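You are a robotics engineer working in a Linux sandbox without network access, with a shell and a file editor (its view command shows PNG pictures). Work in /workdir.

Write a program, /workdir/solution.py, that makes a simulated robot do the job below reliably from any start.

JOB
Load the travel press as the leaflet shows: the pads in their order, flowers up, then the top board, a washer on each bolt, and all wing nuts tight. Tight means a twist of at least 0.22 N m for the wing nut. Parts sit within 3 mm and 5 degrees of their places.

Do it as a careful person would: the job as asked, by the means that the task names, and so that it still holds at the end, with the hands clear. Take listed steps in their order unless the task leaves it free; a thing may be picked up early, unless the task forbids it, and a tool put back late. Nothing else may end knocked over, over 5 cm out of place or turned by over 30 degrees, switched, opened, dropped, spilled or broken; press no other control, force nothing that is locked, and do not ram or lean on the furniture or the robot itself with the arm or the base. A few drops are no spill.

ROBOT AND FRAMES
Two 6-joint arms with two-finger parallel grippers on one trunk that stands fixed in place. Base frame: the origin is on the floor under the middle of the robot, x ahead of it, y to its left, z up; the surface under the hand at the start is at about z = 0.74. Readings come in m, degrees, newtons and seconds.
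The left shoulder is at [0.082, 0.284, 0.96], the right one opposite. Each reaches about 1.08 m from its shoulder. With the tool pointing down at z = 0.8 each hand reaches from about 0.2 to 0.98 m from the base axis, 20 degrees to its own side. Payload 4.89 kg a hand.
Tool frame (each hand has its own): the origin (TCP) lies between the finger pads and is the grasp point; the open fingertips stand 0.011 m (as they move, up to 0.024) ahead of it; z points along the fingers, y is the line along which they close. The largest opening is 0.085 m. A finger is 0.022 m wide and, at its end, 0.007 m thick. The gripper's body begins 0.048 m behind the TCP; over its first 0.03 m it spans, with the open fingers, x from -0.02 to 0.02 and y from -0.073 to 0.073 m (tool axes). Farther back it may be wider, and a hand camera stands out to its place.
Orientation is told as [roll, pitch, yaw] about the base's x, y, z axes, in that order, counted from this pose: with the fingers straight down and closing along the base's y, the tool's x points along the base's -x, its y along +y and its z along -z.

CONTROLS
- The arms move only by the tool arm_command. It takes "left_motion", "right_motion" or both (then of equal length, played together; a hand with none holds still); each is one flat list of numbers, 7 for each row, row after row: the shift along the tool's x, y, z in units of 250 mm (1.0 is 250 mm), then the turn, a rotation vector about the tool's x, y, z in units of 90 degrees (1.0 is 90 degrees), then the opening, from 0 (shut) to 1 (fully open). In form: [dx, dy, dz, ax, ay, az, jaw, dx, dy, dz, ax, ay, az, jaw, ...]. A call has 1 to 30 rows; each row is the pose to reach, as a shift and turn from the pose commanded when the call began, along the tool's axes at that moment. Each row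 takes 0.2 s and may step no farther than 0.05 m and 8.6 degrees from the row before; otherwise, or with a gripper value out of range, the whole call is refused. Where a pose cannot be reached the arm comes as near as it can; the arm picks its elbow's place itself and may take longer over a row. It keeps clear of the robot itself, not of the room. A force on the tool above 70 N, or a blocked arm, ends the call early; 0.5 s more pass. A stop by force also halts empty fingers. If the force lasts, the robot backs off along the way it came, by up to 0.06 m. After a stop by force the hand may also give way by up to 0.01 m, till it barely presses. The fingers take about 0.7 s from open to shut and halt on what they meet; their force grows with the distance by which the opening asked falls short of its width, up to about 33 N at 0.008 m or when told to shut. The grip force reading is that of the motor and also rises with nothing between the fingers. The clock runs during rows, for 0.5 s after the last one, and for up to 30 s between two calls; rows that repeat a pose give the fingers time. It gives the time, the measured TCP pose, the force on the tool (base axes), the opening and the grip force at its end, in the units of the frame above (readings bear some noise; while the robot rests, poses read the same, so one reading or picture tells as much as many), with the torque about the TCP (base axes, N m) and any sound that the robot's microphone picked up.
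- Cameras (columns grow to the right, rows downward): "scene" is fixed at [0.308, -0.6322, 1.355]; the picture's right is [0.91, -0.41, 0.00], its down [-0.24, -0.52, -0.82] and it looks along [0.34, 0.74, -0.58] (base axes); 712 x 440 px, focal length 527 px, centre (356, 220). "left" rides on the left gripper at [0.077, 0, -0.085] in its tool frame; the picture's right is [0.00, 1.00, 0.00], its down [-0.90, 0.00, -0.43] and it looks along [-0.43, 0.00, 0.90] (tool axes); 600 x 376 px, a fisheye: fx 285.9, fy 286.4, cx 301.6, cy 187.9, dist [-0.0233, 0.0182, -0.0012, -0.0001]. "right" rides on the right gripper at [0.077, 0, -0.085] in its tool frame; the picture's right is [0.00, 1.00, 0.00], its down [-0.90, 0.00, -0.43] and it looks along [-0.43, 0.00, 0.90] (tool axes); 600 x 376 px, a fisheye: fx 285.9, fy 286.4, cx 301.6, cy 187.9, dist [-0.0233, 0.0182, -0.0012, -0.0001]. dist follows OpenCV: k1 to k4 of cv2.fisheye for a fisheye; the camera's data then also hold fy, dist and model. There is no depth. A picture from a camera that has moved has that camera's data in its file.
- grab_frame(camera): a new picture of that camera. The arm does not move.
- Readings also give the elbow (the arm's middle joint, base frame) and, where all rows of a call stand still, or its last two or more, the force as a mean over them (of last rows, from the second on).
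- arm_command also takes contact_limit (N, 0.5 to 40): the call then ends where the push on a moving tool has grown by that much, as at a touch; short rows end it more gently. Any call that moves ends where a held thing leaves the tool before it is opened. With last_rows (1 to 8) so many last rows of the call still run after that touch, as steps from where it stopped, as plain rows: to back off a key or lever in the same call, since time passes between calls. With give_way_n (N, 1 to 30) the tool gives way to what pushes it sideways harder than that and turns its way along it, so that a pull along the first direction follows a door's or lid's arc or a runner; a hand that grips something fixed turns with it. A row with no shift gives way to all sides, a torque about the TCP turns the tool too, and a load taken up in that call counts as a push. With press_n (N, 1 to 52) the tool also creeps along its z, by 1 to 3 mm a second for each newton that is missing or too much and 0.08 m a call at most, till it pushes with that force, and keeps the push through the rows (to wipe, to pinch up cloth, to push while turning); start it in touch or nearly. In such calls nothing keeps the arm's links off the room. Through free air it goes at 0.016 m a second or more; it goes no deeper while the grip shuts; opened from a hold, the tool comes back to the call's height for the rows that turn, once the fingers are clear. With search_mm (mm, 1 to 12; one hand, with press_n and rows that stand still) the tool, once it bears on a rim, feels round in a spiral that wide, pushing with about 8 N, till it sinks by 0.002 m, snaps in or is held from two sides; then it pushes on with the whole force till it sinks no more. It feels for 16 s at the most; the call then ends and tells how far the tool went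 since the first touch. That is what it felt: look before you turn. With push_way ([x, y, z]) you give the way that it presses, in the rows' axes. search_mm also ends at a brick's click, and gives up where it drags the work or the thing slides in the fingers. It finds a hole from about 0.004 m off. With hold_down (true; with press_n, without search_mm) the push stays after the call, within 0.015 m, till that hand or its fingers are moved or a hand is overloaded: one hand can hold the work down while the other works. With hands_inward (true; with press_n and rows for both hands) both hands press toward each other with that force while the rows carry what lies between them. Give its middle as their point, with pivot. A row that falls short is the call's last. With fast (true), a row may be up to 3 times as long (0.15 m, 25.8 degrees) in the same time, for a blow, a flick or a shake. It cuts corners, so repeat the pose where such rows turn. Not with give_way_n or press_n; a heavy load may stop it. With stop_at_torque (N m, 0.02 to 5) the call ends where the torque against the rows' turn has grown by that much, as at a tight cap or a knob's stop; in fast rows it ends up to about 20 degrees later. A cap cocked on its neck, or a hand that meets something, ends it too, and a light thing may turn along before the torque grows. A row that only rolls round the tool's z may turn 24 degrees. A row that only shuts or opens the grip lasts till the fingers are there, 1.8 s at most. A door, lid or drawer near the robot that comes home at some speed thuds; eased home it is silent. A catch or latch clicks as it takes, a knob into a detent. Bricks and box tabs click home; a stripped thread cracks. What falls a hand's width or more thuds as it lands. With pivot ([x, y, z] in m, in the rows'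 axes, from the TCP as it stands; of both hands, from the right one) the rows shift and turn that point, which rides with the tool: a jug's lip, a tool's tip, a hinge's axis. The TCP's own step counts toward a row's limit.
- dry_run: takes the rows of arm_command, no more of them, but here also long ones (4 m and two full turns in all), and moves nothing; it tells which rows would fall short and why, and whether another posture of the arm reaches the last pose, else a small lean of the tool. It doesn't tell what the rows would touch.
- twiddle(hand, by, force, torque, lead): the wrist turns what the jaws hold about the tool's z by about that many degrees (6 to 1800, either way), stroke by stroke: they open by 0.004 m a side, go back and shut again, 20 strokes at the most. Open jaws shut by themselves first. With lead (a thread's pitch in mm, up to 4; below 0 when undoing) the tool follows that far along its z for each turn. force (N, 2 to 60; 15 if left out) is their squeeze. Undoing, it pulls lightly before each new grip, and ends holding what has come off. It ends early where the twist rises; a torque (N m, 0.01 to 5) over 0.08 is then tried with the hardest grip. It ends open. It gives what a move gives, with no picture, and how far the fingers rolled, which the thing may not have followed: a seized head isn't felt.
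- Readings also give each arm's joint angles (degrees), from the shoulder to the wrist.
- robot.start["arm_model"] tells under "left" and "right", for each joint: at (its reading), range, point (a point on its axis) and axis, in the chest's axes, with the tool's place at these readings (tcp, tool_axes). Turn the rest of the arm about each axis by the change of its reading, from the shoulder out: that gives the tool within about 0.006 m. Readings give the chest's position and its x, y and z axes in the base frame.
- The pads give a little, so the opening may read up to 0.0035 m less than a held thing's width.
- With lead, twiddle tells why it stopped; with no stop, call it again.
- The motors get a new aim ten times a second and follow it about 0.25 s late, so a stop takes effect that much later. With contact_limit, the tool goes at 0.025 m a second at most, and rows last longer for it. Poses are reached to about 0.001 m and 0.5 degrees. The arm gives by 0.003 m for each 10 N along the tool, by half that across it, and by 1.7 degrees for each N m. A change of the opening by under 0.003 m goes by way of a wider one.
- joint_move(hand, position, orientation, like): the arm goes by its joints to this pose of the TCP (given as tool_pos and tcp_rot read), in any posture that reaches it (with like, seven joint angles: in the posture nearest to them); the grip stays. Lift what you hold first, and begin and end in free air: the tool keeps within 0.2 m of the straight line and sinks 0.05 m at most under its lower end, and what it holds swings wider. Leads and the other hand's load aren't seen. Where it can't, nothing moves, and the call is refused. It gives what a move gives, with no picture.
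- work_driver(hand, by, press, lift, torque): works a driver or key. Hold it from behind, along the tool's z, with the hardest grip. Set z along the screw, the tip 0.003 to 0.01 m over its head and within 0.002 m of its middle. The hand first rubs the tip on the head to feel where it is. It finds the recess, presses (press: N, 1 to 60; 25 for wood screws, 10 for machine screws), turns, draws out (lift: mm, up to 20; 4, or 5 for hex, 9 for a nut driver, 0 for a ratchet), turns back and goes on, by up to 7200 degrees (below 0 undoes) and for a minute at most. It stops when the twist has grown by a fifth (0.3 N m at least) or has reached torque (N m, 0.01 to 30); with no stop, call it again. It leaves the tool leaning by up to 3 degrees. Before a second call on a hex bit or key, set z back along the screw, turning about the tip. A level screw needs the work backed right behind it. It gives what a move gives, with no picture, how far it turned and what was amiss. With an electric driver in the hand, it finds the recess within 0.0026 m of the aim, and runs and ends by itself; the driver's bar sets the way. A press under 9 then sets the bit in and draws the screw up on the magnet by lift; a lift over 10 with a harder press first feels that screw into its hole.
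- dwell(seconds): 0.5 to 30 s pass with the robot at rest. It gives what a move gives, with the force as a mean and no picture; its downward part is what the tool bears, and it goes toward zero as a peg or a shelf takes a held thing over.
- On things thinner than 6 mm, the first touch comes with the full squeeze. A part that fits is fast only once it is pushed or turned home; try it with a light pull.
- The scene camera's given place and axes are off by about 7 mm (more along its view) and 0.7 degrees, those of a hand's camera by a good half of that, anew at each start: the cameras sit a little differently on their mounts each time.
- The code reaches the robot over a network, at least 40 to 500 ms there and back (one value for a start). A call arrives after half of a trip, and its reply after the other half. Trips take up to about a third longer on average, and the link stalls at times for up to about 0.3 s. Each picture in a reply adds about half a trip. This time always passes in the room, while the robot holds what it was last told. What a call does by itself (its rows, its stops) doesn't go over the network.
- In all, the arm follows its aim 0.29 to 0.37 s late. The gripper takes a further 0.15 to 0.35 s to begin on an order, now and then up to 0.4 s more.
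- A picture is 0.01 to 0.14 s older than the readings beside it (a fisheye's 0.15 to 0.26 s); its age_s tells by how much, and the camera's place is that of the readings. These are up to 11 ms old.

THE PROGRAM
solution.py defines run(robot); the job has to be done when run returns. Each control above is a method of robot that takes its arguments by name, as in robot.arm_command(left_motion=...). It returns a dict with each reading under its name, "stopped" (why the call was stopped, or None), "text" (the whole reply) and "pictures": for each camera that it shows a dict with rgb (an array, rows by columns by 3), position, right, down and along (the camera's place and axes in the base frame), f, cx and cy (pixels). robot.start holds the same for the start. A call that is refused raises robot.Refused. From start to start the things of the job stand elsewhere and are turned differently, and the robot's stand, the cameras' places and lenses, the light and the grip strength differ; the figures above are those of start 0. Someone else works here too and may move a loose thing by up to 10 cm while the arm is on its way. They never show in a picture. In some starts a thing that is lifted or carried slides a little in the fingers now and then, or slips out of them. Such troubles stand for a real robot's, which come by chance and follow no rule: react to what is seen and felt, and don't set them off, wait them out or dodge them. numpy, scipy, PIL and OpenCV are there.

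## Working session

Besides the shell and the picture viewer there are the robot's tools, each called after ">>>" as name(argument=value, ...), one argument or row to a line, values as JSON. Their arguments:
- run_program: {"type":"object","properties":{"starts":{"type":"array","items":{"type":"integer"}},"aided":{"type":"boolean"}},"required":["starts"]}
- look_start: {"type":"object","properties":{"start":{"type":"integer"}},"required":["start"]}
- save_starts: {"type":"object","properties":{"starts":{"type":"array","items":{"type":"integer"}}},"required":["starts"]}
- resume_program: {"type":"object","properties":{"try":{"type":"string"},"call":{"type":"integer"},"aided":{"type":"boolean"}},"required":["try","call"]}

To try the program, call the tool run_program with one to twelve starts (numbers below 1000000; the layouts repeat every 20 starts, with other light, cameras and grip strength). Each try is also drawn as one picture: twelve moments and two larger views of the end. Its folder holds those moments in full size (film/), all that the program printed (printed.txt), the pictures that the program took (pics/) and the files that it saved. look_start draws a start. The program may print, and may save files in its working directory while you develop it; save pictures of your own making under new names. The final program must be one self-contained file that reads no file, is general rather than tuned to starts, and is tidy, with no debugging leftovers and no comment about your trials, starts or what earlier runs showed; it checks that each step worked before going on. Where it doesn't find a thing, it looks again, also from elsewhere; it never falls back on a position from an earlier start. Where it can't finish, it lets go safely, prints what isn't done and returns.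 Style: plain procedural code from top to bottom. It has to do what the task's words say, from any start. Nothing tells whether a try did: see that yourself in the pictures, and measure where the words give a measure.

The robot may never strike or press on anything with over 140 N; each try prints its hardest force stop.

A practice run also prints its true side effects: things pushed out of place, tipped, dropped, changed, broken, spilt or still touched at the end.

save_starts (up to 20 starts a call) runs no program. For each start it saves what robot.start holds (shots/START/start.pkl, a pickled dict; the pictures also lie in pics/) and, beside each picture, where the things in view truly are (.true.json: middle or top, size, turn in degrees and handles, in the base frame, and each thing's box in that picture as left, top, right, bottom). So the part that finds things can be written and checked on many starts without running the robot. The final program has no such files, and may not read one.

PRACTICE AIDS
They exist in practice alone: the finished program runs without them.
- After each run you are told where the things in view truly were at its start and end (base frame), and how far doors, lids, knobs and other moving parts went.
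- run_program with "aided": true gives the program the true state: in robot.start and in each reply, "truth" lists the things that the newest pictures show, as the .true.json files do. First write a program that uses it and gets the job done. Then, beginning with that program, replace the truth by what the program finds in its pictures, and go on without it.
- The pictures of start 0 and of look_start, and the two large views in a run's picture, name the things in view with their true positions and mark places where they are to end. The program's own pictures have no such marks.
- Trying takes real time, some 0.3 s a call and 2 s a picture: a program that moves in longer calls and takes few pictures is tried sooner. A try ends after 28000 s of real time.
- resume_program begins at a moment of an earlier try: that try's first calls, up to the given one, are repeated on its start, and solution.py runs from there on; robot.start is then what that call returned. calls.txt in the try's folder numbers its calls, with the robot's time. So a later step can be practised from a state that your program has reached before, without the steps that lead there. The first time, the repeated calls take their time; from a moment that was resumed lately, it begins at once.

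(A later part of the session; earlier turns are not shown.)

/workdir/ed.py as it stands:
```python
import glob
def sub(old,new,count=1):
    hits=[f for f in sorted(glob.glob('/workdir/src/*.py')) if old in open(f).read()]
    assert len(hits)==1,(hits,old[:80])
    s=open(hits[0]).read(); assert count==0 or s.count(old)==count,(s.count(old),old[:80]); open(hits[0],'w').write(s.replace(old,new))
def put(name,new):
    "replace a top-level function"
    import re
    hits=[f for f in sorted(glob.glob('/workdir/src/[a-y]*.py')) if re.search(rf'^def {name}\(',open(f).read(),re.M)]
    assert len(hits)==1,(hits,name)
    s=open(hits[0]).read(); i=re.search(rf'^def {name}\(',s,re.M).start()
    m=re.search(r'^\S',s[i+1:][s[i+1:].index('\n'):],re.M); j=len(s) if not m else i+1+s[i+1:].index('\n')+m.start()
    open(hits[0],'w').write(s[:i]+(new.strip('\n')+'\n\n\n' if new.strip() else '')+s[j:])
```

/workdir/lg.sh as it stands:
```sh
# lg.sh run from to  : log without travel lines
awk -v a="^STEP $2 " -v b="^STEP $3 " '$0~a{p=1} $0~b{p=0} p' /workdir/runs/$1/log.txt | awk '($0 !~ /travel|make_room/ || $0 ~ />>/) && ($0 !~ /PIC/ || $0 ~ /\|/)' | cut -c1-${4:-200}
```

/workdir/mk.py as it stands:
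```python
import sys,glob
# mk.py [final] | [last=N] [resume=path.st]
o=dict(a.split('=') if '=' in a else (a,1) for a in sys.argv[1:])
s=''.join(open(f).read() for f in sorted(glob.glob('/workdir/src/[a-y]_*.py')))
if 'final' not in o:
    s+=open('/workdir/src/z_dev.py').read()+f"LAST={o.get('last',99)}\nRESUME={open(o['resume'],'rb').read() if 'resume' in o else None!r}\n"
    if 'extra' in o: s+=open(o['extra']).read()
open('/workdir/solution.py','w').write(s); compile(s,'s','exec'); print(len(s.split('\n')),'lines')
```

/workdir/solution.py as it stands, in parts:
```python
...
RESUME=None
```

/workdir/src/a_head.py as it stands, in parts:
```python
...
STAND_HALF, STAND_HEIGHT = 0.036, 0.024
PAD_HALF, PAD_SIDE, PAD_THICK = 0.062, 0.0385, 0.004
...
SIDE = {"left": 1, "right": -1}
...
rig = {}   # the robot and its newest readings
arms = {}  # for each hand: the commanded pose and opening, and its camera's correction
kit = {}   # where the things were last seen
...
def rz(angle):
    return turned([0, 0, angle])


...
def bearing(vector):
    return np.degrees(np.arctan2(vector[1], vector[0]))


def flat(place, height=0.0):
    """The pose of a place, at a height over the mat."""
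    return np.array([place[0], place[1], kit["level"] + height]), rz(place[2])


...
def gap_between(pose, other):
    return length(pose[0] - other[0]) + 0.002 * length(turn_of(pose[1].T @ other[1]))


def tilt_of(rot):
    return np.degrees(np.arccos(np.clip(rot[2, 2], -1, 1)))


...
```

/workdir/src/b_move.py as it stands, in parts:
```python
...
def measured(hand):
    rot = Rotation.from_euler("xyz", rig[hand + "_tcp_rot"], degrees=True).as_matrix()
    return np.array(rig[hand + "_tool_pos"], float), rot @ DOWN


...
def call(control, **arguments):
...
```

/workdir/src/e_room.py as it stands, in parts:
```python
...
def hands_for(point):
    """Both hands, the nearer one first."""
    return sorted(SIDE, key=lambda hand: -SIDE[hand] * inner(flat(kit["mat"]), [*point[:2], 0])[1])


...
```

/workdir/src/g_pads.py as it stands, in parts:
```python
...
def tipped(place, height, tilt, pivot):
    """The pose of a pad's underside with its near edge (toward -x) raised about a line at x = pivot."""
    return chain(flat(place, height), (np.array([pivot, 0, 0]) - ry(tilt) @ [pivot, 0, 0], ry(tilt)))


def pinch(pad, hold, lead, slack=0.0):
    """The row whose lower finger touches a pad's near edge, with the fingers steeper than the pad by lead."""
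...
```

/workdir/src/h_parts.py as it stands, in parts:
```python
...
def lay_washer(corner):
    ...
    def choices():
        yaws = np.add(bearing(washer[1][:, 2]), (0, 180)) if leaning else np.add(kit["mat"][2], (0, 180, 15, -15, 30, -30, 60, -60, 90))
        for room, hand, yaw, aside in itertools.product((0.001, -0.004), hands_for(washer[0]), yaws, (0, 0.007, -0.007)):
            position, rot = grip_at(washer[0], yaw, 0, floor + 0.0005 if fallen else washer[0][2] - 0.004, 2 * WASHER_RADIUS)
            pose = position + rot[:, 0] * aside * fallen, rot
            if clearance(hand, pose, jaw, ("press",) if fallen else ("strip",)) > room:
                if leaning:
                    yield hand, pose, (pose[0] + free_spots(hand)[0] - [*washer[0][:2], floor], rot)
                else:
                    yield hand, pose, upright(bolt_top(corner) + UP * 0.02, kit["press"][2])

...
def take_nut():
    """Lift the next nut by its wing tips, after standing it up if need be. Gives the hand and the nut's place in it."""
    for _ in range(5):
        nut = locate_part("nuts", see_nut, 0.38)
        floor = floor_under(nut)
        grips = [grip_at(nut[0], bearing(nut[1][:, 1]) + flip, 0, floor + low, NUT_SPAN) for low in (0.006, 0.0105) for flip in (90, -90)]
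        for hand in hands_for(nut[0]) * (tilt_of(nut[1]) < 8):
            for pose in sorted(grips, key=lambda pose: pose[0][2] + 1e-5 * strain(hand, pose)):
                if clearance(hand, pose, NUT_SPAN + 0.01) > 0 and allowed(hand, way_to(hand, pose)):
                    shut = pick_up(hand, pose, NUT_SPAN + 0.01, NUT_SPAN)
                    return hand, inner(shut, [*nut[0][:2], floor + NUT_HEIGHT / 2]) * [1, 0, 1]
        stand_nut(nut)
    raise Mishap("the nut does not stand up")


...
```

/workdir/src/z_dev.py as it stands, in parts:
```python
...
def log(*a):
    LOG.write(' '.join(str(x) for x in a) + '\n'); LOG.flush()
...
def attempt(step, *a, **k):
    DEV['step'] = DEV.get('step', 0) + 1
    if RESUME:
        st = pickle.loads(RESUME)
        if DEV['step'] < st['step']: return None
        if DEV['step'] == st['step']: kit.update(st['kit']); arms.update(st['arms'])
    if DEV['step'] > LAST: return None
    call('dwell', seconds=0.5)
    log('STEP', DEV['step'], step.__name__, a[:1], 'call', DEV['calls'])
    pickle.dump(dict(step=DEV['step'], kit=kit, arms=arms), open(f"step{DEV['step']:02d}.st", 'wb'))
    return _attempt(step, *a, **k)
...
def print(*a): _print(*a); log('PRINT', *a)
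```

```bash
cd /workdir && cat > holds.py <<'E'
import sys,glob,re,ast
for f in sorted(glob.glob(f'runs/{sys.argv[1]}_start*/log.txt')):
    out=[];cur=None
    for l in open(f):
        if '= choose_hold' in l:
            h=ast.literal_eval(l[l.index('{'):l.index('}')+1]); cur=[f"{h['hand'][0]}{h['side']}/{h['turn']} s{h['slope']} t{h['tilt']} o{h['offset']*1000:.0f}"]; out.append(cur)
        elif 'take_pad/grasp ' in l: cur.append('F'+re.search(r' o [\d.-]+ ([\d.]+)',l).group(1))
        elif '= measure_hold' in l and cur and not any(x.startswith('d') for x in cur):
            v=ast.literal_eval(l[l.index('['):l.index(']')+1]); cur.append(f'd{v[1]*1000:.0f},{v[2]:.0f}')
        elif l.startswith('pad off'):
            v=[float(x) for x in l[l.index('[')+1:l.index(']')].split()]; cur.append(f'off{v[0]*1000:.1f},{v[1]*1000:.1f},{v[2]:.1f}')
    print(f.split('/')[1]); 
    for o in out: print('   ',' '.join(o))
E
python holds.py 016
```

```text
016_start0
    r90/0 s45 t27 o-18 F29.0 d6,-0 off0.0,1.8,0.2
    l-90/0 s45 t21 o10 F29.0 d8,0 off-0.0,-1.7,-0.0
    l-90/0 s45 t21 o0 F29.3 d7,-1 off-0.0,-1.8,-0.3
    r90/0 s52 t27 o10 F28.9 d7,1 off-0.2,1.6,0.0
    r90/0 s45 t21 o0 F29.0 d8,-0 off0.2,1.9,0.0
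016_start1
    r90/0 s45 t27 o-18 F38.8 d6,-1 off-0.0,1.7,0.6
    l-90/0 s45 t21 o10 F38.8 d8,1 off-0.1,-1.7,-0.2
    l-90/0 s45 t21 o0 F39.0 d9,-1 off-0.1,-1.8,-0.5
    r90/0 s45 t27 o10 F38.3 d5,1 off-0.1,1.9,-0.3
    r90/0 s45 t21 o0 F38.4 d8,-1 off0.2,1.9,-0.4
016_start12
    r90/0 s45 t27 o-18 F23.7 d4,-1 off0.1,1.7,1.0
    l-90/0 s45 t21 o10 F23.5 d8,0 off-0.5,-1.5,-0.1
    l-90/0 s45 t21 o0 F23.5 d8,-0 off-0.1,-1.9,-0.6
    r90/0 s45 t27 o10 F23.5 d7,-0 off-0.1,1.8,-0.7
    r90/0 s45 t21 o0 F22.8 d9,-1 off-0.1,1.8,-0.3
016_start13
    l90/180 s45 t27 o0 F32.3
016_start15
    r90/0 s45 t27 o-18 F24.4
    r90/0 s45 t27 o-10 F28.2 d5,-1 off0.0,1.6,-0.2
    l-90/0 s45 t21 o10 F27.9 d9,1 off-0.1,-2.0,-0.5
    l-90/0 s45 t21 o0 F28.5 d9,-1 off-0.2,-2.0,-0.4
    r90/0 s45 t27 o10 F28.0 d5,1 off-0.1,1.8,-0.5
    r90/0 s45 t21 o0 F28.2 d6,-1 off-0.1,1.7,-0.7
016_start17
    r90/0 s45 t27 o-18 F37.9 d6,-1 off-0.0,1.7,0.6
    l-90/0 s45 t21 o10 F37.9 d8,1 off-0.1,-1.7,-0.2
    l-90/0 s45 t21 o0 F37.9 d9,-1 off-0.1,-2.0,-0.8
    r90/0 s45 t27 o10 F38.2 d4,1 off-0.0,1.8,-0.3
    r90/0 s45 t21 o0 F38.1 d7,-0 off0.0,1.9,-0.2
016_start18
    r90/0 s45 t21 o-18 F24.1 d9,-1 off-0.1,1.7,-0.0
    l-90/0 s45 t21 o10 F24.3 d10,1 off-0.0,-1.8,-0.3
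    l-90/0 s45 t21 o0 F24.2 d9,-0 off-0.3,-2.1,-0.2
    r90/0 s52 t21 o10 F23.9 d7,0 off-0.1,1.9,-0.1
    r90/0 s45 t21 o0 F24.3 d10,-1 off-0.1,1.9,-0.4
016_start19
    r90/0 s45 t27 o-18 F23.0 d7,-1 off-0.2,1.5,-0.3
    l-90/0 s45 t21 o10 F23.1 d7,1 off0.0,-1.8,0.1
    l-90/0 s45 t21 o0 F23.4 d10,-1 off-0.2,-2.0,-0.6
    r90/0 s45 t27 o10 F23.0 d3,1 off-0.5,-0.3,-0.1
    r90/0 s45 t21 o-18 F22.8 d9,-1 off0.0,1.8,0.4
016_start3
    r90/0 s45 t21 o-18 F29.6 d10,-1 off-0.2,1.6,1.0
    l-90/0 s45 t21 o10 F30.1 d7,1 off0.2,-1.7,-0.0
    l-90/0 s45 t21 o0 F29.8 d8,0 off-0.0,-1.9,-0.2
    r90/0 s45 t21 o10 F30.4 d10,1 off0.0,1.9,-0.3
    r90/0 s45 t21 o0 F29.7 d8,-0 off0.1,1.9,-0.2
016_start4
    r90/0 s45 t27 o-18 F31.6 d6,-1 off-0.5,1.1,0.6
    l-90/0 s45 t21 o10 F31.0 d8,1 off0.0,-1.8,-0.1
    l-90/0 s45 t21 o0 F30.6 d8,0 off0.0,-1.9,-0.2
    r90/0 s45 t27 o10 F30.8 d9,-0 off0.1,1.8,-0.2
    r90/0 s45 t21 o0 F31.4 d7,-0 off0.2,1.8,-0.6
016_start5
    r90/0 s45 t27 o-18 F21.9 d4,1 off-0.7,0.9,0.9
    l-90/0 s45 t21 o10 F21.7 d9,1 off-0.0,-1.8,0.2
    l-90/0 s45 t21 o0 F21.1 d9,-0 off-0.1,-1.9,-0.7
    r90/0 s45 t27 o10 F20.6 d7,1 off-0.0,1.9,-0.4
    r90/0 s45 t21 o0 F21.1 d7,-1 off-0.1,1.8,-0.3
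016_start9
    r90/0 s45 t27 o-18 F18.9
    r90/0 s45 t27 o0 F22.0 d6,-1 off-0.0,1.6,-0.4
    l-90/0 s45 t21 o10 F22.2 d9,1 off-0.1,-1.8,-0.2
    l-90/0 s45 t21 o0 F22.0 d8,-0 off-0.1,-2.0,-0.4
    r90/0 s45 t27 o10 F19.9
    r90/0 s58 t27 o0 F22.1 d5,0 off0.3,1.4,-0.4
    r90/0 s58 t21 o0 F22.6 d4,-0 off0.2,1.7,-0.2
```

```bash
cd /workdir && ls runs/015_start0 | grep -v pkl | head -30; python holds.py 015 | head -36; grep -n -A12 "def picking_way" runs/015_start0/*.py | head -30
```

```text
calls.txt
film
film.png
log.txt
pics
printed.txt
solution.py
step01.st
015_start0
015_start1
    r90/0 s45 t27 o-18 d16,-1
    l-90/0 s45 t21 o10 d17,0
    l-90/0 s45 t27 o0 d17,-0
    r0/0 s45 t21 o0
    r0/0 s45 t21 o0 d16,0
    r90/0 s45 t21 o0 d17,-1
015_start12
    r90/0 s45 t27 o-18 d16,-1
    l-90/0 s45 t21 o10 d17,0
    l-90/0 s45 t21 o0 d19,0
    r90/0 s45 t21 o10 d17,-0
    r90/0 s45 t21 o0 d17,-1
015_start13
    l90/180 s45 t27 o0 d17,7
    l0/0 s45 t21 o0
015_start15
    r90/0 s45 t27 o-18 d15,-0
    l-90/0 s45 t21 o10 d17,-0
    l-90/0 s45 t21 o0 d16,-0
    r90/0 s45 t21 o10 d16,-0
    r90/0 s45 t21 o0 d17,-0
015_start17
    l-90/0 s45 t21 o10
    l-90/0 s45 t21 o10
    l-90/0 s45 t21 o10
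015_start18
    r90/0 s45 t21 o-18 d15,-1
    l-90/0 s45 t21 o10 d14,1
    l-90/0 s45 t21 o0 d15,-0
    r90/0 s45 t21 o10 d16,0
    r90/0 s45 t21 o0 d17,0
015_start19
    r90/0 s45 t27 o-18 d18,0
    l-90/0 s45 t21 o10 d16,1
999:def picking_way(place, height, hold):
1000-    """Rows that reach under a pad's edge and tip it up on its stand while the fingers close on it."""
1001-    place = place + [0, 0, hold["side"]]
1002-    under = pinch(flat(place, height - PAD_THICK - 0.002), hold, hold["slope"], 0.006)
1003-    outside = under[0] - rz(place[2])[:, 0] * (hold["depth"] * np.cos(np.radians(hold["slope"])) + 0.005)
1004-    return [(outside, *under[1:]), under] + [
1005-        pinch(tipped(place, height - PAD_THICK, hold["tilt"] * share, STAND_HALF), hold, 2 + (hold["slope"] - 2) * (1 - share))
1006-        for share in np.linspace(0, 1, 7)]
1007-
1008-
1009-def laying_way(hold):
1010-    """Rows that set a pad's far edge on the stack and let its near edge down between the bolts."""
1011-    tilt, place = hold["tilt"] + 3, kit["press"] + [0, 0, hold["side"] + hold["turn"]]
```

```bash
cd /workdir && sh lg.sh 016_start0 10 11 220 | grep -v DRY | head -40; grep -h "in hand\|washer on\|= see_washer" runs/016_start{1,3,9,19}/log.txt | cut -c1-120
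```

```text
STEP 10 lay_washer ((1, -1),) call 338
   = see_washer [0.8689, [[0.5981, -0.0201, 0.7576], [-0.2, -0.0, -0.0]]]  0.4s
354 617.0 lay_washer/pick_up/come_down/centre r [598.2,-19.7,802.0] [0.1,0.0,59.9] [-0.2,-1.0,0.4] T -0.03 o 36.0 0.0  
355 619.3 lay_washer/pick_up/come_down/sink r [598.1,-20.0,777.8] [0.1,0.0,59.9] [0.5,-0.6,0.8] T 0.0 o 36.0 0.0  
356 620.7 lay_washer/pick_up/grasp r [597.9,-19.9,778.0] [0.2,0.0,59.7] [-1.9,-0.4,0.5] T -0.16 o 30.8 32.7  
357 622.2 lay_washer/pick_up/grasp/release r [597.9,-19.9,778.0] [0.2,0.0,60.2] [0.2,1.2,-0.2] T 0.03 o 40.3 0.1  
PRINT lay_washer (1, -1) - the fingers missed the part
358 623.3 let_go l [460.2,519.9,999.0] [0.1,0.1,-0.1] [-0.5,-0.5,0.0] T 0.01 o 85.1 0.0  
359 625.4 let_go r [599.8,-19.3,884.0] [0.2,0.0,60.2] [0.2,-0.8,0.9] T -0.01 o 40.3 0.1  
360 626.4 let_go l [460.2,519.9,999.0] [0.1,0.1,-0.1] [0.3,-0.4,0.5] T 0.01 o 85.1 0.1  
361 627.5 let_go r [599.8,-19.2,883.9] [0.2,0.0,60.2] [0.5,-0.5,-0.5] T -0.01 o 40.3 0.0  
   = see_press True [0.6511, 0.1199, -0.5198] 0.4s
   = note_metal None [[[0.5973, -0.1524, 0.758], [0.5944, -0.0284, 0.747]], [[0.6701, -0.3004, 0.753], [0.4798, -0.0931, 0.753], [0.5024, 0.0328, 0.753], [0.5175, 0.1598, 0.753], [0.8409, 0.2393, 0.753]]] 4.9s
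   = see_washer [0.8763, [[0.598, -0.1518, 0.7572], [0.1, 1.1, 151.7]]]  0.6s
414 701.4 lay_washer/pick_up/come_down/sink r [598.5,-151.8,777.4] [0.2,0.0,0.1] [0.1,-0.2,-0.1] T 0.01 o 35.8 0.1  
415 703.1 lay_washer/pick_up/grasp r [598.5,-151.9,777.4] [0.2,0.0,0.1] [-0.1,-0.1,0.5] T -0.03 o 23.9 32.5  | washe[598,-152,758]-90,1
416 704.7 lay_washer/pick_up r [597.0,-151.9,808.1] [0.2,0.1,0.1] [0.4,1.3,0.4] T -0.01 o 23.9 32.5  | washe[597,-152,789]-90,1
419 714.8 lay_washer/feel_bolt/hover/sink r [704.8,72.4,831.5] [0.0,0.2,-0.5] [-0.2,-0.1,-0.2] T -0.02 o 23.9 33.0  | washe[704,72,812]-91,0
420 717.3 lay_washer/feel_bolt/sink r [705.3,72.4,825.3] [0.0,0.1,-0.5] [-0.3,-0.7,0.8] T 0.04 o 23.9 32.3 >> TOUCH | washe[705,72,806]-91,0 washe[706,174,794]-91,0
in hand 0.67 [ 0.0003 -0.      0.    ] -0.0009 0 [ 0.0005 -0.      0.0202]
423 720.5 lay_washer/feel_bolt/hop r [705.4,65.2,828.0] [0.0,0.1,-0.5] [0.4,0.2,-0.3] T 0.02 o 23.9 32.8  | washe[705,65,809]-91,0
   = feel_bolt [0.7051, 0.0654, 0.8253]  0.1s
424 723.2 lay_washer/seat/sink r [705.4,66.0,819.9] [0.0,0.1,-0.5] [1.3,-0.6,-1.6] T -0.01 o 23.9 32.8 >> TOUCH | washe[705,66,800]-91,0
425 724.6 lay_washer/release r [705.4,66.0,820.1] [0.0,0.1,-0.5] [-0.3,0.7,0.6] T 0.0 o 33.6 0.0  | washe[705,66,794]-91,0
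   = see_press True [0.6513, 0.1204, -0.3445] 0.4s
washer on 0.8545145988464355
   = see_press True [0.6514, 0.1205, -0.3004] 0.4s
430 730.8  r [704.6,118.7,867.6] [0.0,13.9,-0.5] [0.1,-0.1,0.5] T 0.01 o 85.0 0.1  
top in hand [[0.0001, 0.0001, -0.0006], [-0.5, 0.4, 0.2]] 0.8958333333333334
   = see_washer [0.921, [[0.5482, -0.2177, 0.7575], [-0.6, 0.6, 153.2]]]  0.7s
in hand 0.65 [-0.      0.0003 -0.    ] -0.0008 0 [-0.0006 -0.      0.0207]
washer on 0.7710041999816895
   = see_washer [0.881, [[0.5484, -0.0858, 0.7576], [-0.2, -0.6, 0.0]]]  0.5s
in hand 0.68 [0.0003 0.     0.    ] -0.0006 0 [-0.0003 -0.      0.0207]
washer on 0.87058424949646
   = see_washer [0.876, [[0.5483, -0.1518, 0.758], [-0.2, -0.6, 0.0]]]  0.4s
in hand 0.65 [0.0003 0.0006 0.    ] -0.0006 0 [-0.0004  0.      0.0202]
washer on 0.7853258848190308
   = see_washer [0.8603, [[0.5482, -0.0199, 0.7582], [0.3, -0.4, -0.1]]]  0.6s
in hand 0.57 [0. 0. 0.] -0.0002 0 [-0.0001 -0.      0.0203]
washer on 0.9048271179199219
top in hand [[-0.0004, 0.0007, -0.002], [-1.7, 0.1, -0.0]] 0.9791666666666666
   = see_washer [0.8755, [[0.5484, -0.1858, 0.7575], [0.0, -0.6, 0.0]]]  0.4s
in hand 0.68 [0. 0. 0.] -0.0006 0 [ 0.0001 -0.      0.0204]
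washer on 0.8352364301681519
   = see_washer [0.9231, [[0.5482, -0.3178, 0.7576], [-0.1, 0.5, 121.7]]]  0.5s
in hand 0.69 [0. 0. 0.] -0.0006 0 [-0.0007 -0.      0.0197]
washer on 0.8953059911727905
   = see_washer [0.9174, [[0.5483, -0.1198, 0.7576], [-0.3, -0.5, -0.0]]]  0.5s
in hand 0.69 [ 0.0003 -0.      0.    ] -0.0005 0 [-0.0003 -0.      0.0197]
washer on 0.8891716003417969
   = see_washer [0.8899, [[0.5483, -0.2518, 0.7577], [0.3, 0.6, -125.7]]]  0.6s
in hand 0.61 [0. 0. 0.] -0.0003 0 [0.0002 0.     0.0196]
washer on 0.921390175819397
top in hand [[-0.0008, 0.0001, -0.0024], [-1.9, 0.2, 0.1]] 0.9166666666666666
   = see_washer [0.8922, [[0.4984, -0.0746, 0.7577], [0.3, -0.8, 0.0]]]  0.7s
in hand 0.68 [0.     0.0003 0.    ] -0.0003 0 [ 0.0007 -0.      0.0195]
washer on 0.7966216206550598
   = see_washer [0.9263, [[0.4988, -0.2066, 0.757], [-1.9, 0.4, 122.8]]]  0.8s
in hand 0.7 [0.0006 0.0006 0.    ] -0.0011 0 [-0.0005  0.      0.0201]
washer on 0.8817590475082397
   = see_washer [0.8905, [[0.4987, -0.1407, 0.7574], [-0.4, 0.9, 179.5]]]  0.5s
in hand 0.67 [0.0006 0.0003 0.    ] -0.0008 0 [0.0001 0.     0.0195]
washer on 0.7438690662384033
   = see_washer [0.8389, [[0.4984, -0.0088, 0.7578], [-0.9, 0.7, 150.7]]]  0.4s
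in hand 0.67 [ 0.0006  0.0003 -0.    ] -0.0006 0 [0.0002 0.     0.0206]
washer on 0.9165998697280884
top in hand [[-0.0005, -0.0001, -0.0015], [-1.3, 0.3, 0.1]] 0.9375
   = see_washer [0.911, [[0.548, -0.1679, 0.7581], [0.7, -0.7, -0.0]]]  0.4s
in hand 0.67 [ 0.      0.0003 -0.    ] 0.0 0 [ 0.0003 -0.      0.0203]
washer on 0.8058764934539795
   = see_washer [0.9057, [[0.548, -0.0359, 0.7578], [0.0, 0.2, 123.4]]]  0.6s
in hand 0.66 [0. 0. 0.] -0.0003 0 [-0.0001 -0.      0.0194]
washer on 0.9065408110618591
   = see_washer [0.91, [[0.548, 0.03, 0.7581], [-0.5, 1.4, -0.2]]]  0.6s
in hand 0.69 [0.     0.0003 0.    ] 0.0001 0 [-0.0002 -0.      0.0193]
washer on 0.797461986541748
   = see_washer [0.896, [[0.5481, -0.102, 0.7581], [-0.7, 0.7, 151.0]]]  0.5s
in hand 0.64 [0. 0. 0.] -0.0014 0 [-0.0008 -0.      0.0196]
washer on 0.9272023439407349
```

```bash
cd /workdir && for s in 0 1 3 4 5 9 12 13 15 17 18 19; do echo $s $(grep -m1 "= note_metal" runs/016_start$s/log.txt | python -c "
import sys,ast
l=sys.stdin.read(); v=ast.literal_eval(l[l.index('['):l.rindex(']')+1])
print([[ (round(p[0]*1000),round(p[1]*1000))+((round(p[2]*1000),) if i==0 else ()) for p in g] for i,g in enumerate(v)])" | tr -d ' '); done; cat t5.py; cat off.py
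```

```text
0 [[(598,-225,747),(599,-88,747),(594,-21,747),(598,-153,758)],[(518,162),(502,32),(669,-301),(484,-85),(602,18)]]
1 [[(548,-218,758),(544,-82,747),(544,-151,747),(543,-22,747)],[(572,-285),(443,90),(490,-201),(405,-213)]]
3 [[(544,-183,747),(548,-318,758),(544,-122,747),(548,-253,758)],[(476,-323),(616,-250),(478,-71),(538,-71),(822,283)]]
4 [[(544,28,747),(544,-170,747),(548,-102,758),(548,-36,758)],[(496,45),(431,-58),(488,-28),(413,105),(800,297),(418,78),(388,283),(384,418)]]
5 [[(444,-190,747),(448,-318,758),(445,-251,747),(444,-121,747)],[(400,-403),(372,-257),(620,-415),(315,9),(299,170),(718,70),(703,-232)]]
9 [[(498,-87,758),(499,-225,747),(498,-152,758),(493,-22,747)],[(440,206),(442,-191),(441,-314),(643,-312),(759,202),(734,230),(347,401),(749,127),(772,140)]]
12 [[(444,-219,747),(443,-90,747),(447,-20,758),(448,-152,758)],[(341,15),(501,-242),(534,-314),(343,108),(699,-152),(718,253),(295,10),(299,-212)]]
13 [[(850,-152,747),(802,-103,747),(893,-194,747),(756,-52,758)],[(894,-304),(1011,-210),(933,-231),(746,-206),(612,435),(647,438),(663,406),(731,-190)]]
15 [[(448,-219,758),(443,-90,747),(448,-152,758),(448,-20,758)],[(382,43),(334,-113),(312,160),(717,53),(299,-207),(676,-3)]]
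17 [[(499,-225,747),(499,-80,747),(494,-159,747),(494,-22,747)],[(552,-173),(432,-154),(482,-312),(361,-185),(758,34)]]
18 [[(448,-368,758),(444,-240,747),(444,-309,747),(444,-172,747)],[(329,-149),(396,5),(501,-456),(312,-342),(689,208),(701,-42)]]
19 [[(549,-175,747),(548,-36,758),(543,29,747),(549,-107,747)],[(592,-200),(670,-265),(456,-265),(414,-147),(817,390)]]
exec(open('off.py').read())
def load(run,n):
    V(files(run,'survey')[0]); st=pickle.load(open(f'runs/{run}/step{n:02d}.st','rb')); kit.update(st['kit']); arms.update(st['arms'])
def why(hand,row,but):
    if not reachable(hand,row): return -1,'reach'
    if clearance(hand,row[:2],row[2],but)==-1: return -1,'floor'
    names=set(b[0] for b in blocks())
    return min((round(1000*clearance(hand,row[:2],row[2],tuple(names-{n}))),n[:9]) for n in names if n not in but)
if __name__=='__main__':
  for run in ('015_start17','015_start4'):
    load(run,2); print(run,kit['mat'],kit['press'])
    for name,hand,side,roll in (('green','right',90,1),('yellow','left',-90,-1),('pink','left',-90,-1),('blue','left',-90,-1),('white','right',90,1)):
        for slope,tilt,off in ((45,21,0),(45,27,0),(52,27,0),(58,27,0),(52,27,-.01),(52,33,0)):
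            hold=dict(hand=hand,side=side,roll=roll,turn=0,slope=slope,tilt=tilt,offset=off,depth=.016,swing=0)
            p,l=picking_way(*kit['sheets'][name],hold),laying_way(hold); but=(name,name+' stand')
            if name in('green','blue') or slope==45: print(name,slope,tilt,off,*[why(hand,r,but) for r in (p[0],p[5],p[-1])],'|',*[why(hand,r,but+('press',)) for r in (l[0],l[2],l[-1])])
        del kit['sheets'][name]; kit['stack']+=.004
  for run,n,hand in (('015_start9',18,'left'),('015_start18',16,'right')):
    load(run,n); side=SIDE[hand]
    working = [upright(bolt_top((x, -side)) + UP * 0.02, yaw) for x in (1, -1) for yaw in (-90, 0, 90)]
    spot = outer(flat(kit["press"], kit["stack"]), [0, 0.055 * side, 0])
    for lean, swing, roll in itertools.product((50,40, 28), (0, 30, -30), (90, -90)):
            rot = rz(kit["press"][2] - 90 * side + swing) @ ry(-lean) @ rz(roll * side) @ DOWN
            pose = spot + UP * 0.005 - rot[:, 2] * tip(0), rot
            print(lean,swing,roll,why(hand,(*pose,0),('press',)),round(min(hands_apart(hand,pose,o) for o in working),3),end=' ; ')
    print()
# offline harness
import glob,pickle,time,sys
src=''.join(open(f).read() for f in sorted(glob.glob('/workdir/src/[a-y]_*.py')))
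exec(compile(src,'sol','exec'))
np.set_printoptions(precision=2,suppress=True,linewidth=200)
kit['level']=.749
for h in SIDE: arms[h]=dict(lens=np.zeros(6),doubt=np.zeros(3),jaw=OPEN)
def files(run,tag): return sorted(glob.glob(f'/workdir/runs/{run}/s*_{tag}.pkl'))
def V(f):
    d=pickle.load(open(f,'rb')); rig.update(d['r'])
    if 'kit' in d: kit.update(d['kit']); arms.update(d['arms'])
    else:
        for h in SIDE: arms[h]['pose']=measured(h)
    v=make_view(d['pic'],d['cam'] if d['cam']!='scene' else None); v['truth']=d['truth']; v['file']=f; v['tool']=measured(d['cam']) if d['cam']!='scene' else None; return v
def TP(v,name): return [np.array([*t['centre'][:2],t['yaw']+90]) for t in v['truth'] if name in t['name']]
def mm(e,per=90): return np.array([e[0]*1000,e[1]*1000,wrap(e[2],per)])
def draw(v,outlines,centre=None,half=100,out=400,image=None):
    P=[project(v,o[0]) for o in outlines]
    c=P[0].mean(0) if centre is None else project(v,centre); s=out/2/half
    im=cv2.warpAffine(np.clip(v['image'] if image is None else image,0,255).astype(np.uint8),np.array([[s,0,out/2-s*c[0]],[0,s,out/2-s*c[1]]]),(out,out),flags=cv2.INTER_CUBIC)
    if im.ndim==2: im=cv2.cvtColor(im,cv2.COLOR_GRAY2RGB)
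    for p,col in zip(P,[(255,0,0),(0,255,255),(255,255,0),(255,0,255)]*9):
        for q in p: cv2.circle(im,tuple(np.round((q-c)*s+out/2).astype(int).tolist()),1,col,-1)
    return im
def sheet(ims,cols,name='v/a.png',labels=None):
    ims=[np.ascontiguousarray(i) for i in ims]
    for i,l in zip(ims,labels or []): cv2.putText(i,str(l),(2,11),0,.38,(255,255,0),1)
    while len(ims)%cols: ims.append(ims[0]*0)
    cv2.imwrite(name,np.vstack([np.hstack(ims[i:i+cols]) for i in range(0,len(ims),cols)])[...,::-1])
```

```bash
cd /workdir && cat > e6.py <<'E'
from ed import *
sub('for hand in hands_for(nut[0]) * (tilt_of(nut[1]) < 8):','for hand in hands_for(nut[0]) if tilt_of(nut[1]) < 8 else []:')
put('picking_way','''
def picking_way(place, height, hold):
    """Rows that reach under a pad's edge and tip it up on its stand. They end ajar, so that the shut has its full squeeze."""
    place = place + [0, 0, hold["side"]]
    under = pinch(flat(place, height - PAD_THICK - 0.002), hold, hold["slope"], 0.006)
    outside = under[0] - rz(place[2])[:, 0] * (hold["depth"] * np.cos(np.radians(hold["slope"])) + 0.005)
    way = [(outside, *under[1:]), under]
    for share in np.linspace(0, 1, 7):
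        pad = tipped(place, height - PAD_THICK, hold["tilt"] * share, STAND_HALF)
        way.append(pinch(pad, hold, 2 + (hold["slope"] - 2) * (1 - share)))
    return way + [way[-1], pinch(pad, hold, 0, 0.005)]
''')
sub('''        yaws = np.add(bearing(washer[1][:, 2]), (0, 180)) if leaning else np.add(kit["mat"][2], (0, 180, 15, -15, 30, -30, 60, -60, 90))
        for room, hand, yaw, aside in itertools.product((0.001, -0.004),''','''        turns = (0, 180, 15, -15) + (30, -30, 60, -60, 90) * bool(fallen)
        yaws = np.add(bearing(washer[1][:, 2]), turns[:2]) if leaning else np.add(kit["mat"][2], turns)
        for room, hand, yaw, aside in itertools.product((0.001, -0.004, -0.02),''')
s=open('mk.py').read()
s=s.replace('''f"LAST={o.get('last',99)}\\nRESUME={open(o['resume'],'rb').read() if 'resume' in o else None!r}\\n"''','''f"LAST={o.get('last',99)}\\nRESUME={res!r}\\n"''')
s=s.replace("if 'final' not in o:",'''res=[]
for r in o['resume'].split(',') if 'resume' in o else []:
    run,n=r.split(':'); c=[l.split()[-1] for l in open(f'/workdir/runs/{run}/log.txt') if l.startswith(f'STEP {n} ')][0]
    print(run,n,'call',c); res.append(open(f'/workdir/runs/{run}/step{int(n):02d}.st','rb').read())
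if 'final' not in o:''')
open('mk.py','w').write(s)
sub('''        st = pickle.loads(RESUME)
''','''        st = DEV['st'] = DEV.get('st') or min(map(pickle.loads, RESUME), key=lambda st: abs(st.get('time', rig['time_s']) - rig['time_s']) + sum(gap_between(st['arms'][h]['pose'], measured(h)) for h in SIDE))
''')
sub('''    call('dwell', seconds=0.5)
    log('STEP\'''','''    now = call('dwell', seconds=0.5)['time_s']
    log('STEP\'''')
sub("dict(step=DEV['step'], kit=kit, arms=arms)","dict(step=DEV['step'], kit=kit, arms=arms, time=now, calls=DEV['calls'])")
sub("kit.update(st['kit']); arms.update(st['arms'])","kit.update(st['kit']); arms.update(st['arms']); DEV['calls'] = st.get('calls', 0)")
E
python e6.py && python mk.py resume=016_start9:12,016_start18:12,016_start15:12; tail -3 runs/016_start9/calls.txt | cut -c1-150
```

```text
016_start9 12 call 446
016_start18 12 call 398
016_start15 12 call 426
1694 lines
457 775.7 s arm_command
458 776.9 s dwell
459 777.1 s grab_frame
```

>>> resume_program(
  try="016_start9",
  call=446,
  aided=true,
)

```text
start 9: the program ran to its end; ended at 1829 s after 457 calls; force stops 0; side effects: none; picture: runs/017_start9/film.png
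truly, at the start (base frame, m): green blotting pad middle [0.627, 0.3, 0.775], turned -87.0 degrees; yellow blotting pad middle [0.47, 0.455, 0.775], turned -94.0 degrees; pink blotting pad middle [0.627, 0.455, 0.775], turned -88.0 degrees; blue blotting pad middle [0.47, 0.3, 0.775], turned -92.0 degrees; white blotting pad middle [0.627, -0.215, 0.775], turned -86.0 degrees; travel press top middle [0.62, -0.055, 0.765], turned -90.0 degrees; washer middle [0.498, -0.02, 0.758], turned -90.0 degrees; washer middle [0.498, -0.086, 0.758], turned -90.0 degrees; washer middle [0.498, -0.152, 0.758], turned -90.0 degrees; washer middle [0.498, -0.218, 0.758], turned -90.0 degrees; wing nut middle [0.441, 0.207, 0.759], turned -72.0 degrees; wing nut middle [0.639, -0.319, 0.747], turned -39.0 degrees; wing nut middle [0.442, -0.189, 0.759], turned -49.0 degrees; wing nut middle [0.443, -0.316, 0.75], turned 3.0 degrees; flower t-shirt middle [0.894, -0.359, 0.772], its own corners (two of the hem, then the upper outer ends) [[0.973, -0.355, 0.741], [0.901, -0.363, 0.741], [0.845, -0.261, 0.741], [0.949, -0.436, 0.741]], the middle of its top edge [0.81, -0.336, 0.745], 21% lying open; travel press work board middle [0.552, 0.12, 0.756], turned -90.0 degrees
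truly, at the end (base frame, m): yellow blotting pad middle [0.552, 0.13, 0.768], turned -98.0 degrees; pink blotting pad middle [0.553, 0.132, 0.772], turned -98.0 degrees; blue blotting pad middle [0.553, 0.133, 0.775], turned -98.0 degrees; travel press top middle [0.553, 0.131, 0.797], turned -98.0 degrees; washer middle [0.492, 0.085, 0.792], turned -97.0 degrees; washer middle [0.613, 0.177, 0.792], turned -97.0 degrees; washer middle [0.599, 0.07, 0.792], turned -104.0 degrees; washer middle [0.506, 0.192, 0.792], turned -98.0 degrees; wing nut middle [0.613, 0.178, 0.804], turned -121.0 degrees; wing nut middle [0.492, 0.085, 0.803], turned 145.0 degrees; wing nut middle [0.506, 0.192, 0.803], turned -158.0 degrees; wing nut middle [0.599, 0.071, 0.804], turned -144.0 degrees
start_nut (-1, -1) - the part slipped out of the fingers
```

View /workdir/runs/017_start9/film.png

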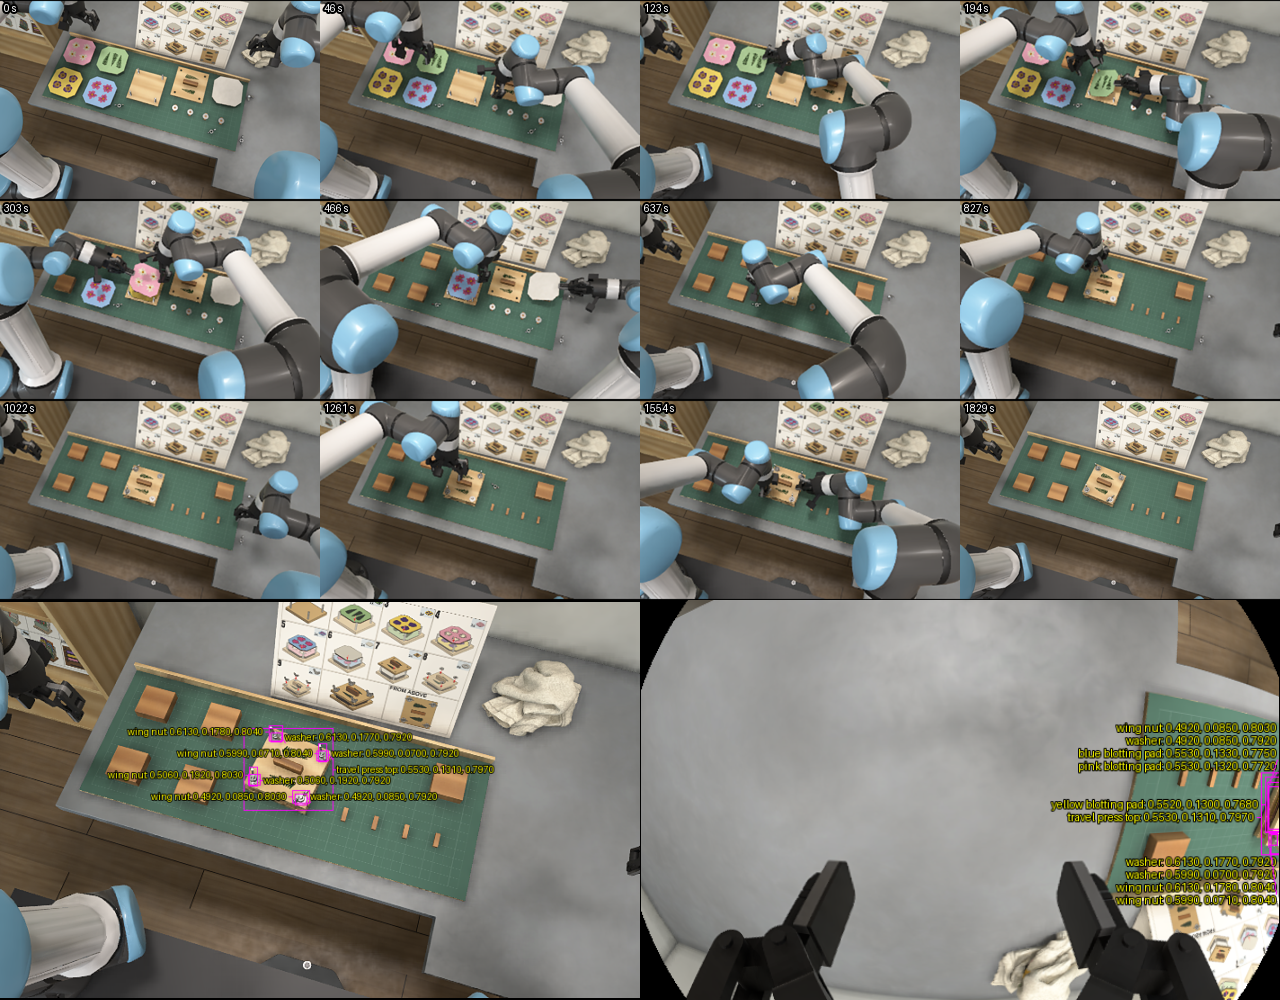

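```bash
cd /workdir && grep -n "STEP\|PRINT\|= see_press\|= see_nut\|aside\|in hand\|nut on" runs/017_start9/log.txt | grep -v "put_aside/" | cut -c1-140
```

```text
2:STEP 12 start_nut ((1, 1),) call 1
10:   = see_nut [0.566, [[0.4414, 0.2186, 0.7581], [1.8, -0.1, -162.7]]]  4.7s
22:in hand 0.38 [ 0.0003  0.0006 -0.    ] -0.0002 0 [-0.0005 -0.      0.0195]
49:nut on 0.6660959720611572 [ 0.     -0.0015  0.    ]
52:   = see_press True [0.5505, 0.1312, -0.9261] 0.5s
54:STEP 13 start_nut ((-1, 1),) call 59
61:   = see_nut [0.5496, [[0.4425, -0.1777, 0.7583], [0.9, 0.4, 41.1]]]  4.0s
73:in hand 0.41 [0.0006 0.     0.    ] -0.0007 0 [-0.0005  0.      0.0188]
99:nut on 0.6792425513267517 [0.0005 0.001  0.    ]
102:   = see_press True [0.5509, 0.131, -1.2202] 0.5s
104:STEP 14 start_nut ((1, -1),) call 115
111:   = see_nut [0.5948, [[0.4433, -0.3156, 0.749], [1.1, 0.4, 92.7]]]  8.8s
123:in hand 0.39 [-0.0003  0.0003 -0.    ] -0.0002 0 [ 0.0004 -0.      0.019 ]
149:nut on 0.6172837615013123 [ 0.     -0.0005  0.    ]
152:   = see_press True [0.5508, 0.1305, -1.2944] 0.3s
154:STEP 15 start_nut ((-1, -1),) call 171
161:   = see_nut [0.4774, [[0.639, -0.3188, 0.747], [-88.0, 76.1, 143.6]]]  7.7s
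162:aside right [[0.639, -0.3188, 0.774], [180.0, 0.0, 141.5]] [[0.573, -0.0, 0.783], [180.0, 0.0, 141.5]]
172:195 1199.3 start_nut/take_nut/stand_nut/put_aside r [573.0,-0.8,820.5] [0.1,-0.1,-38.5] [-0.7,0.7,0.2] T 0.01 o 28.6 0.1  
179:   = see_nut [0.6266, [[0.5677, -0.0018, 0.7558], [-93.7, 75.3, 127.1]]]  4.2s
180:aside right [[0.5646, -0.0045, 0.7744], [-180.0, 15.0, -139.1]] [[0.5854, -0.0125, 0.7662], [180.0, -65.0, 135.0]]
188:PRINT start_nut (-1, -1) - the part slipped out of the fingers
196:   = see_press True [0.5506, 0.1306, -1.3998] 0.4s
221:   = see_nut [0.5905, [[0.5921, 0.0039, 0.7586], [0.4, -0.3, 165.2]]]  3.8s
231:in hand 0.39 [-0.0003  0.     -0.    ] -0.0 0 [ 0.0004 -0.      0.019 ]
257:nut on 0.5834952592849731 [-0.002  0.002  0.   ]
260:   = see_press True [0.5504, 0.1302, -3.3589] 0.5s
262:STEP 16 tighten_nut ((1, 1),) call 312
268:   = see_press True [0.5508, 0.13, -3.2121] 0.5s
276:nut on 0.6262729167938232 [0.0005 0.0005 0.    ]
301:STEP 17 tighten_nut ((-1, 1),) call 353
304:nut on 0.5628042221069336 [0.002  0.0005 0.    ]
331:STEP 18 tighten_nut ((1, -1),) call 383
337:   = see_press True [0.5527, 0.1302, -5.3778] 0.6s
344:nut on 0.6273676156997681 [0.0005 0.     0.    ]
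366:STEP 19 tighten_nut ((-1, -1),) call 421
370:nut on 0.5602851510047913 [-0.0005  0.004   0.    ]
397:STEP 20 withdraw ('left',) call 451
402:STEP 21 withdraw ('right',) call 455
```

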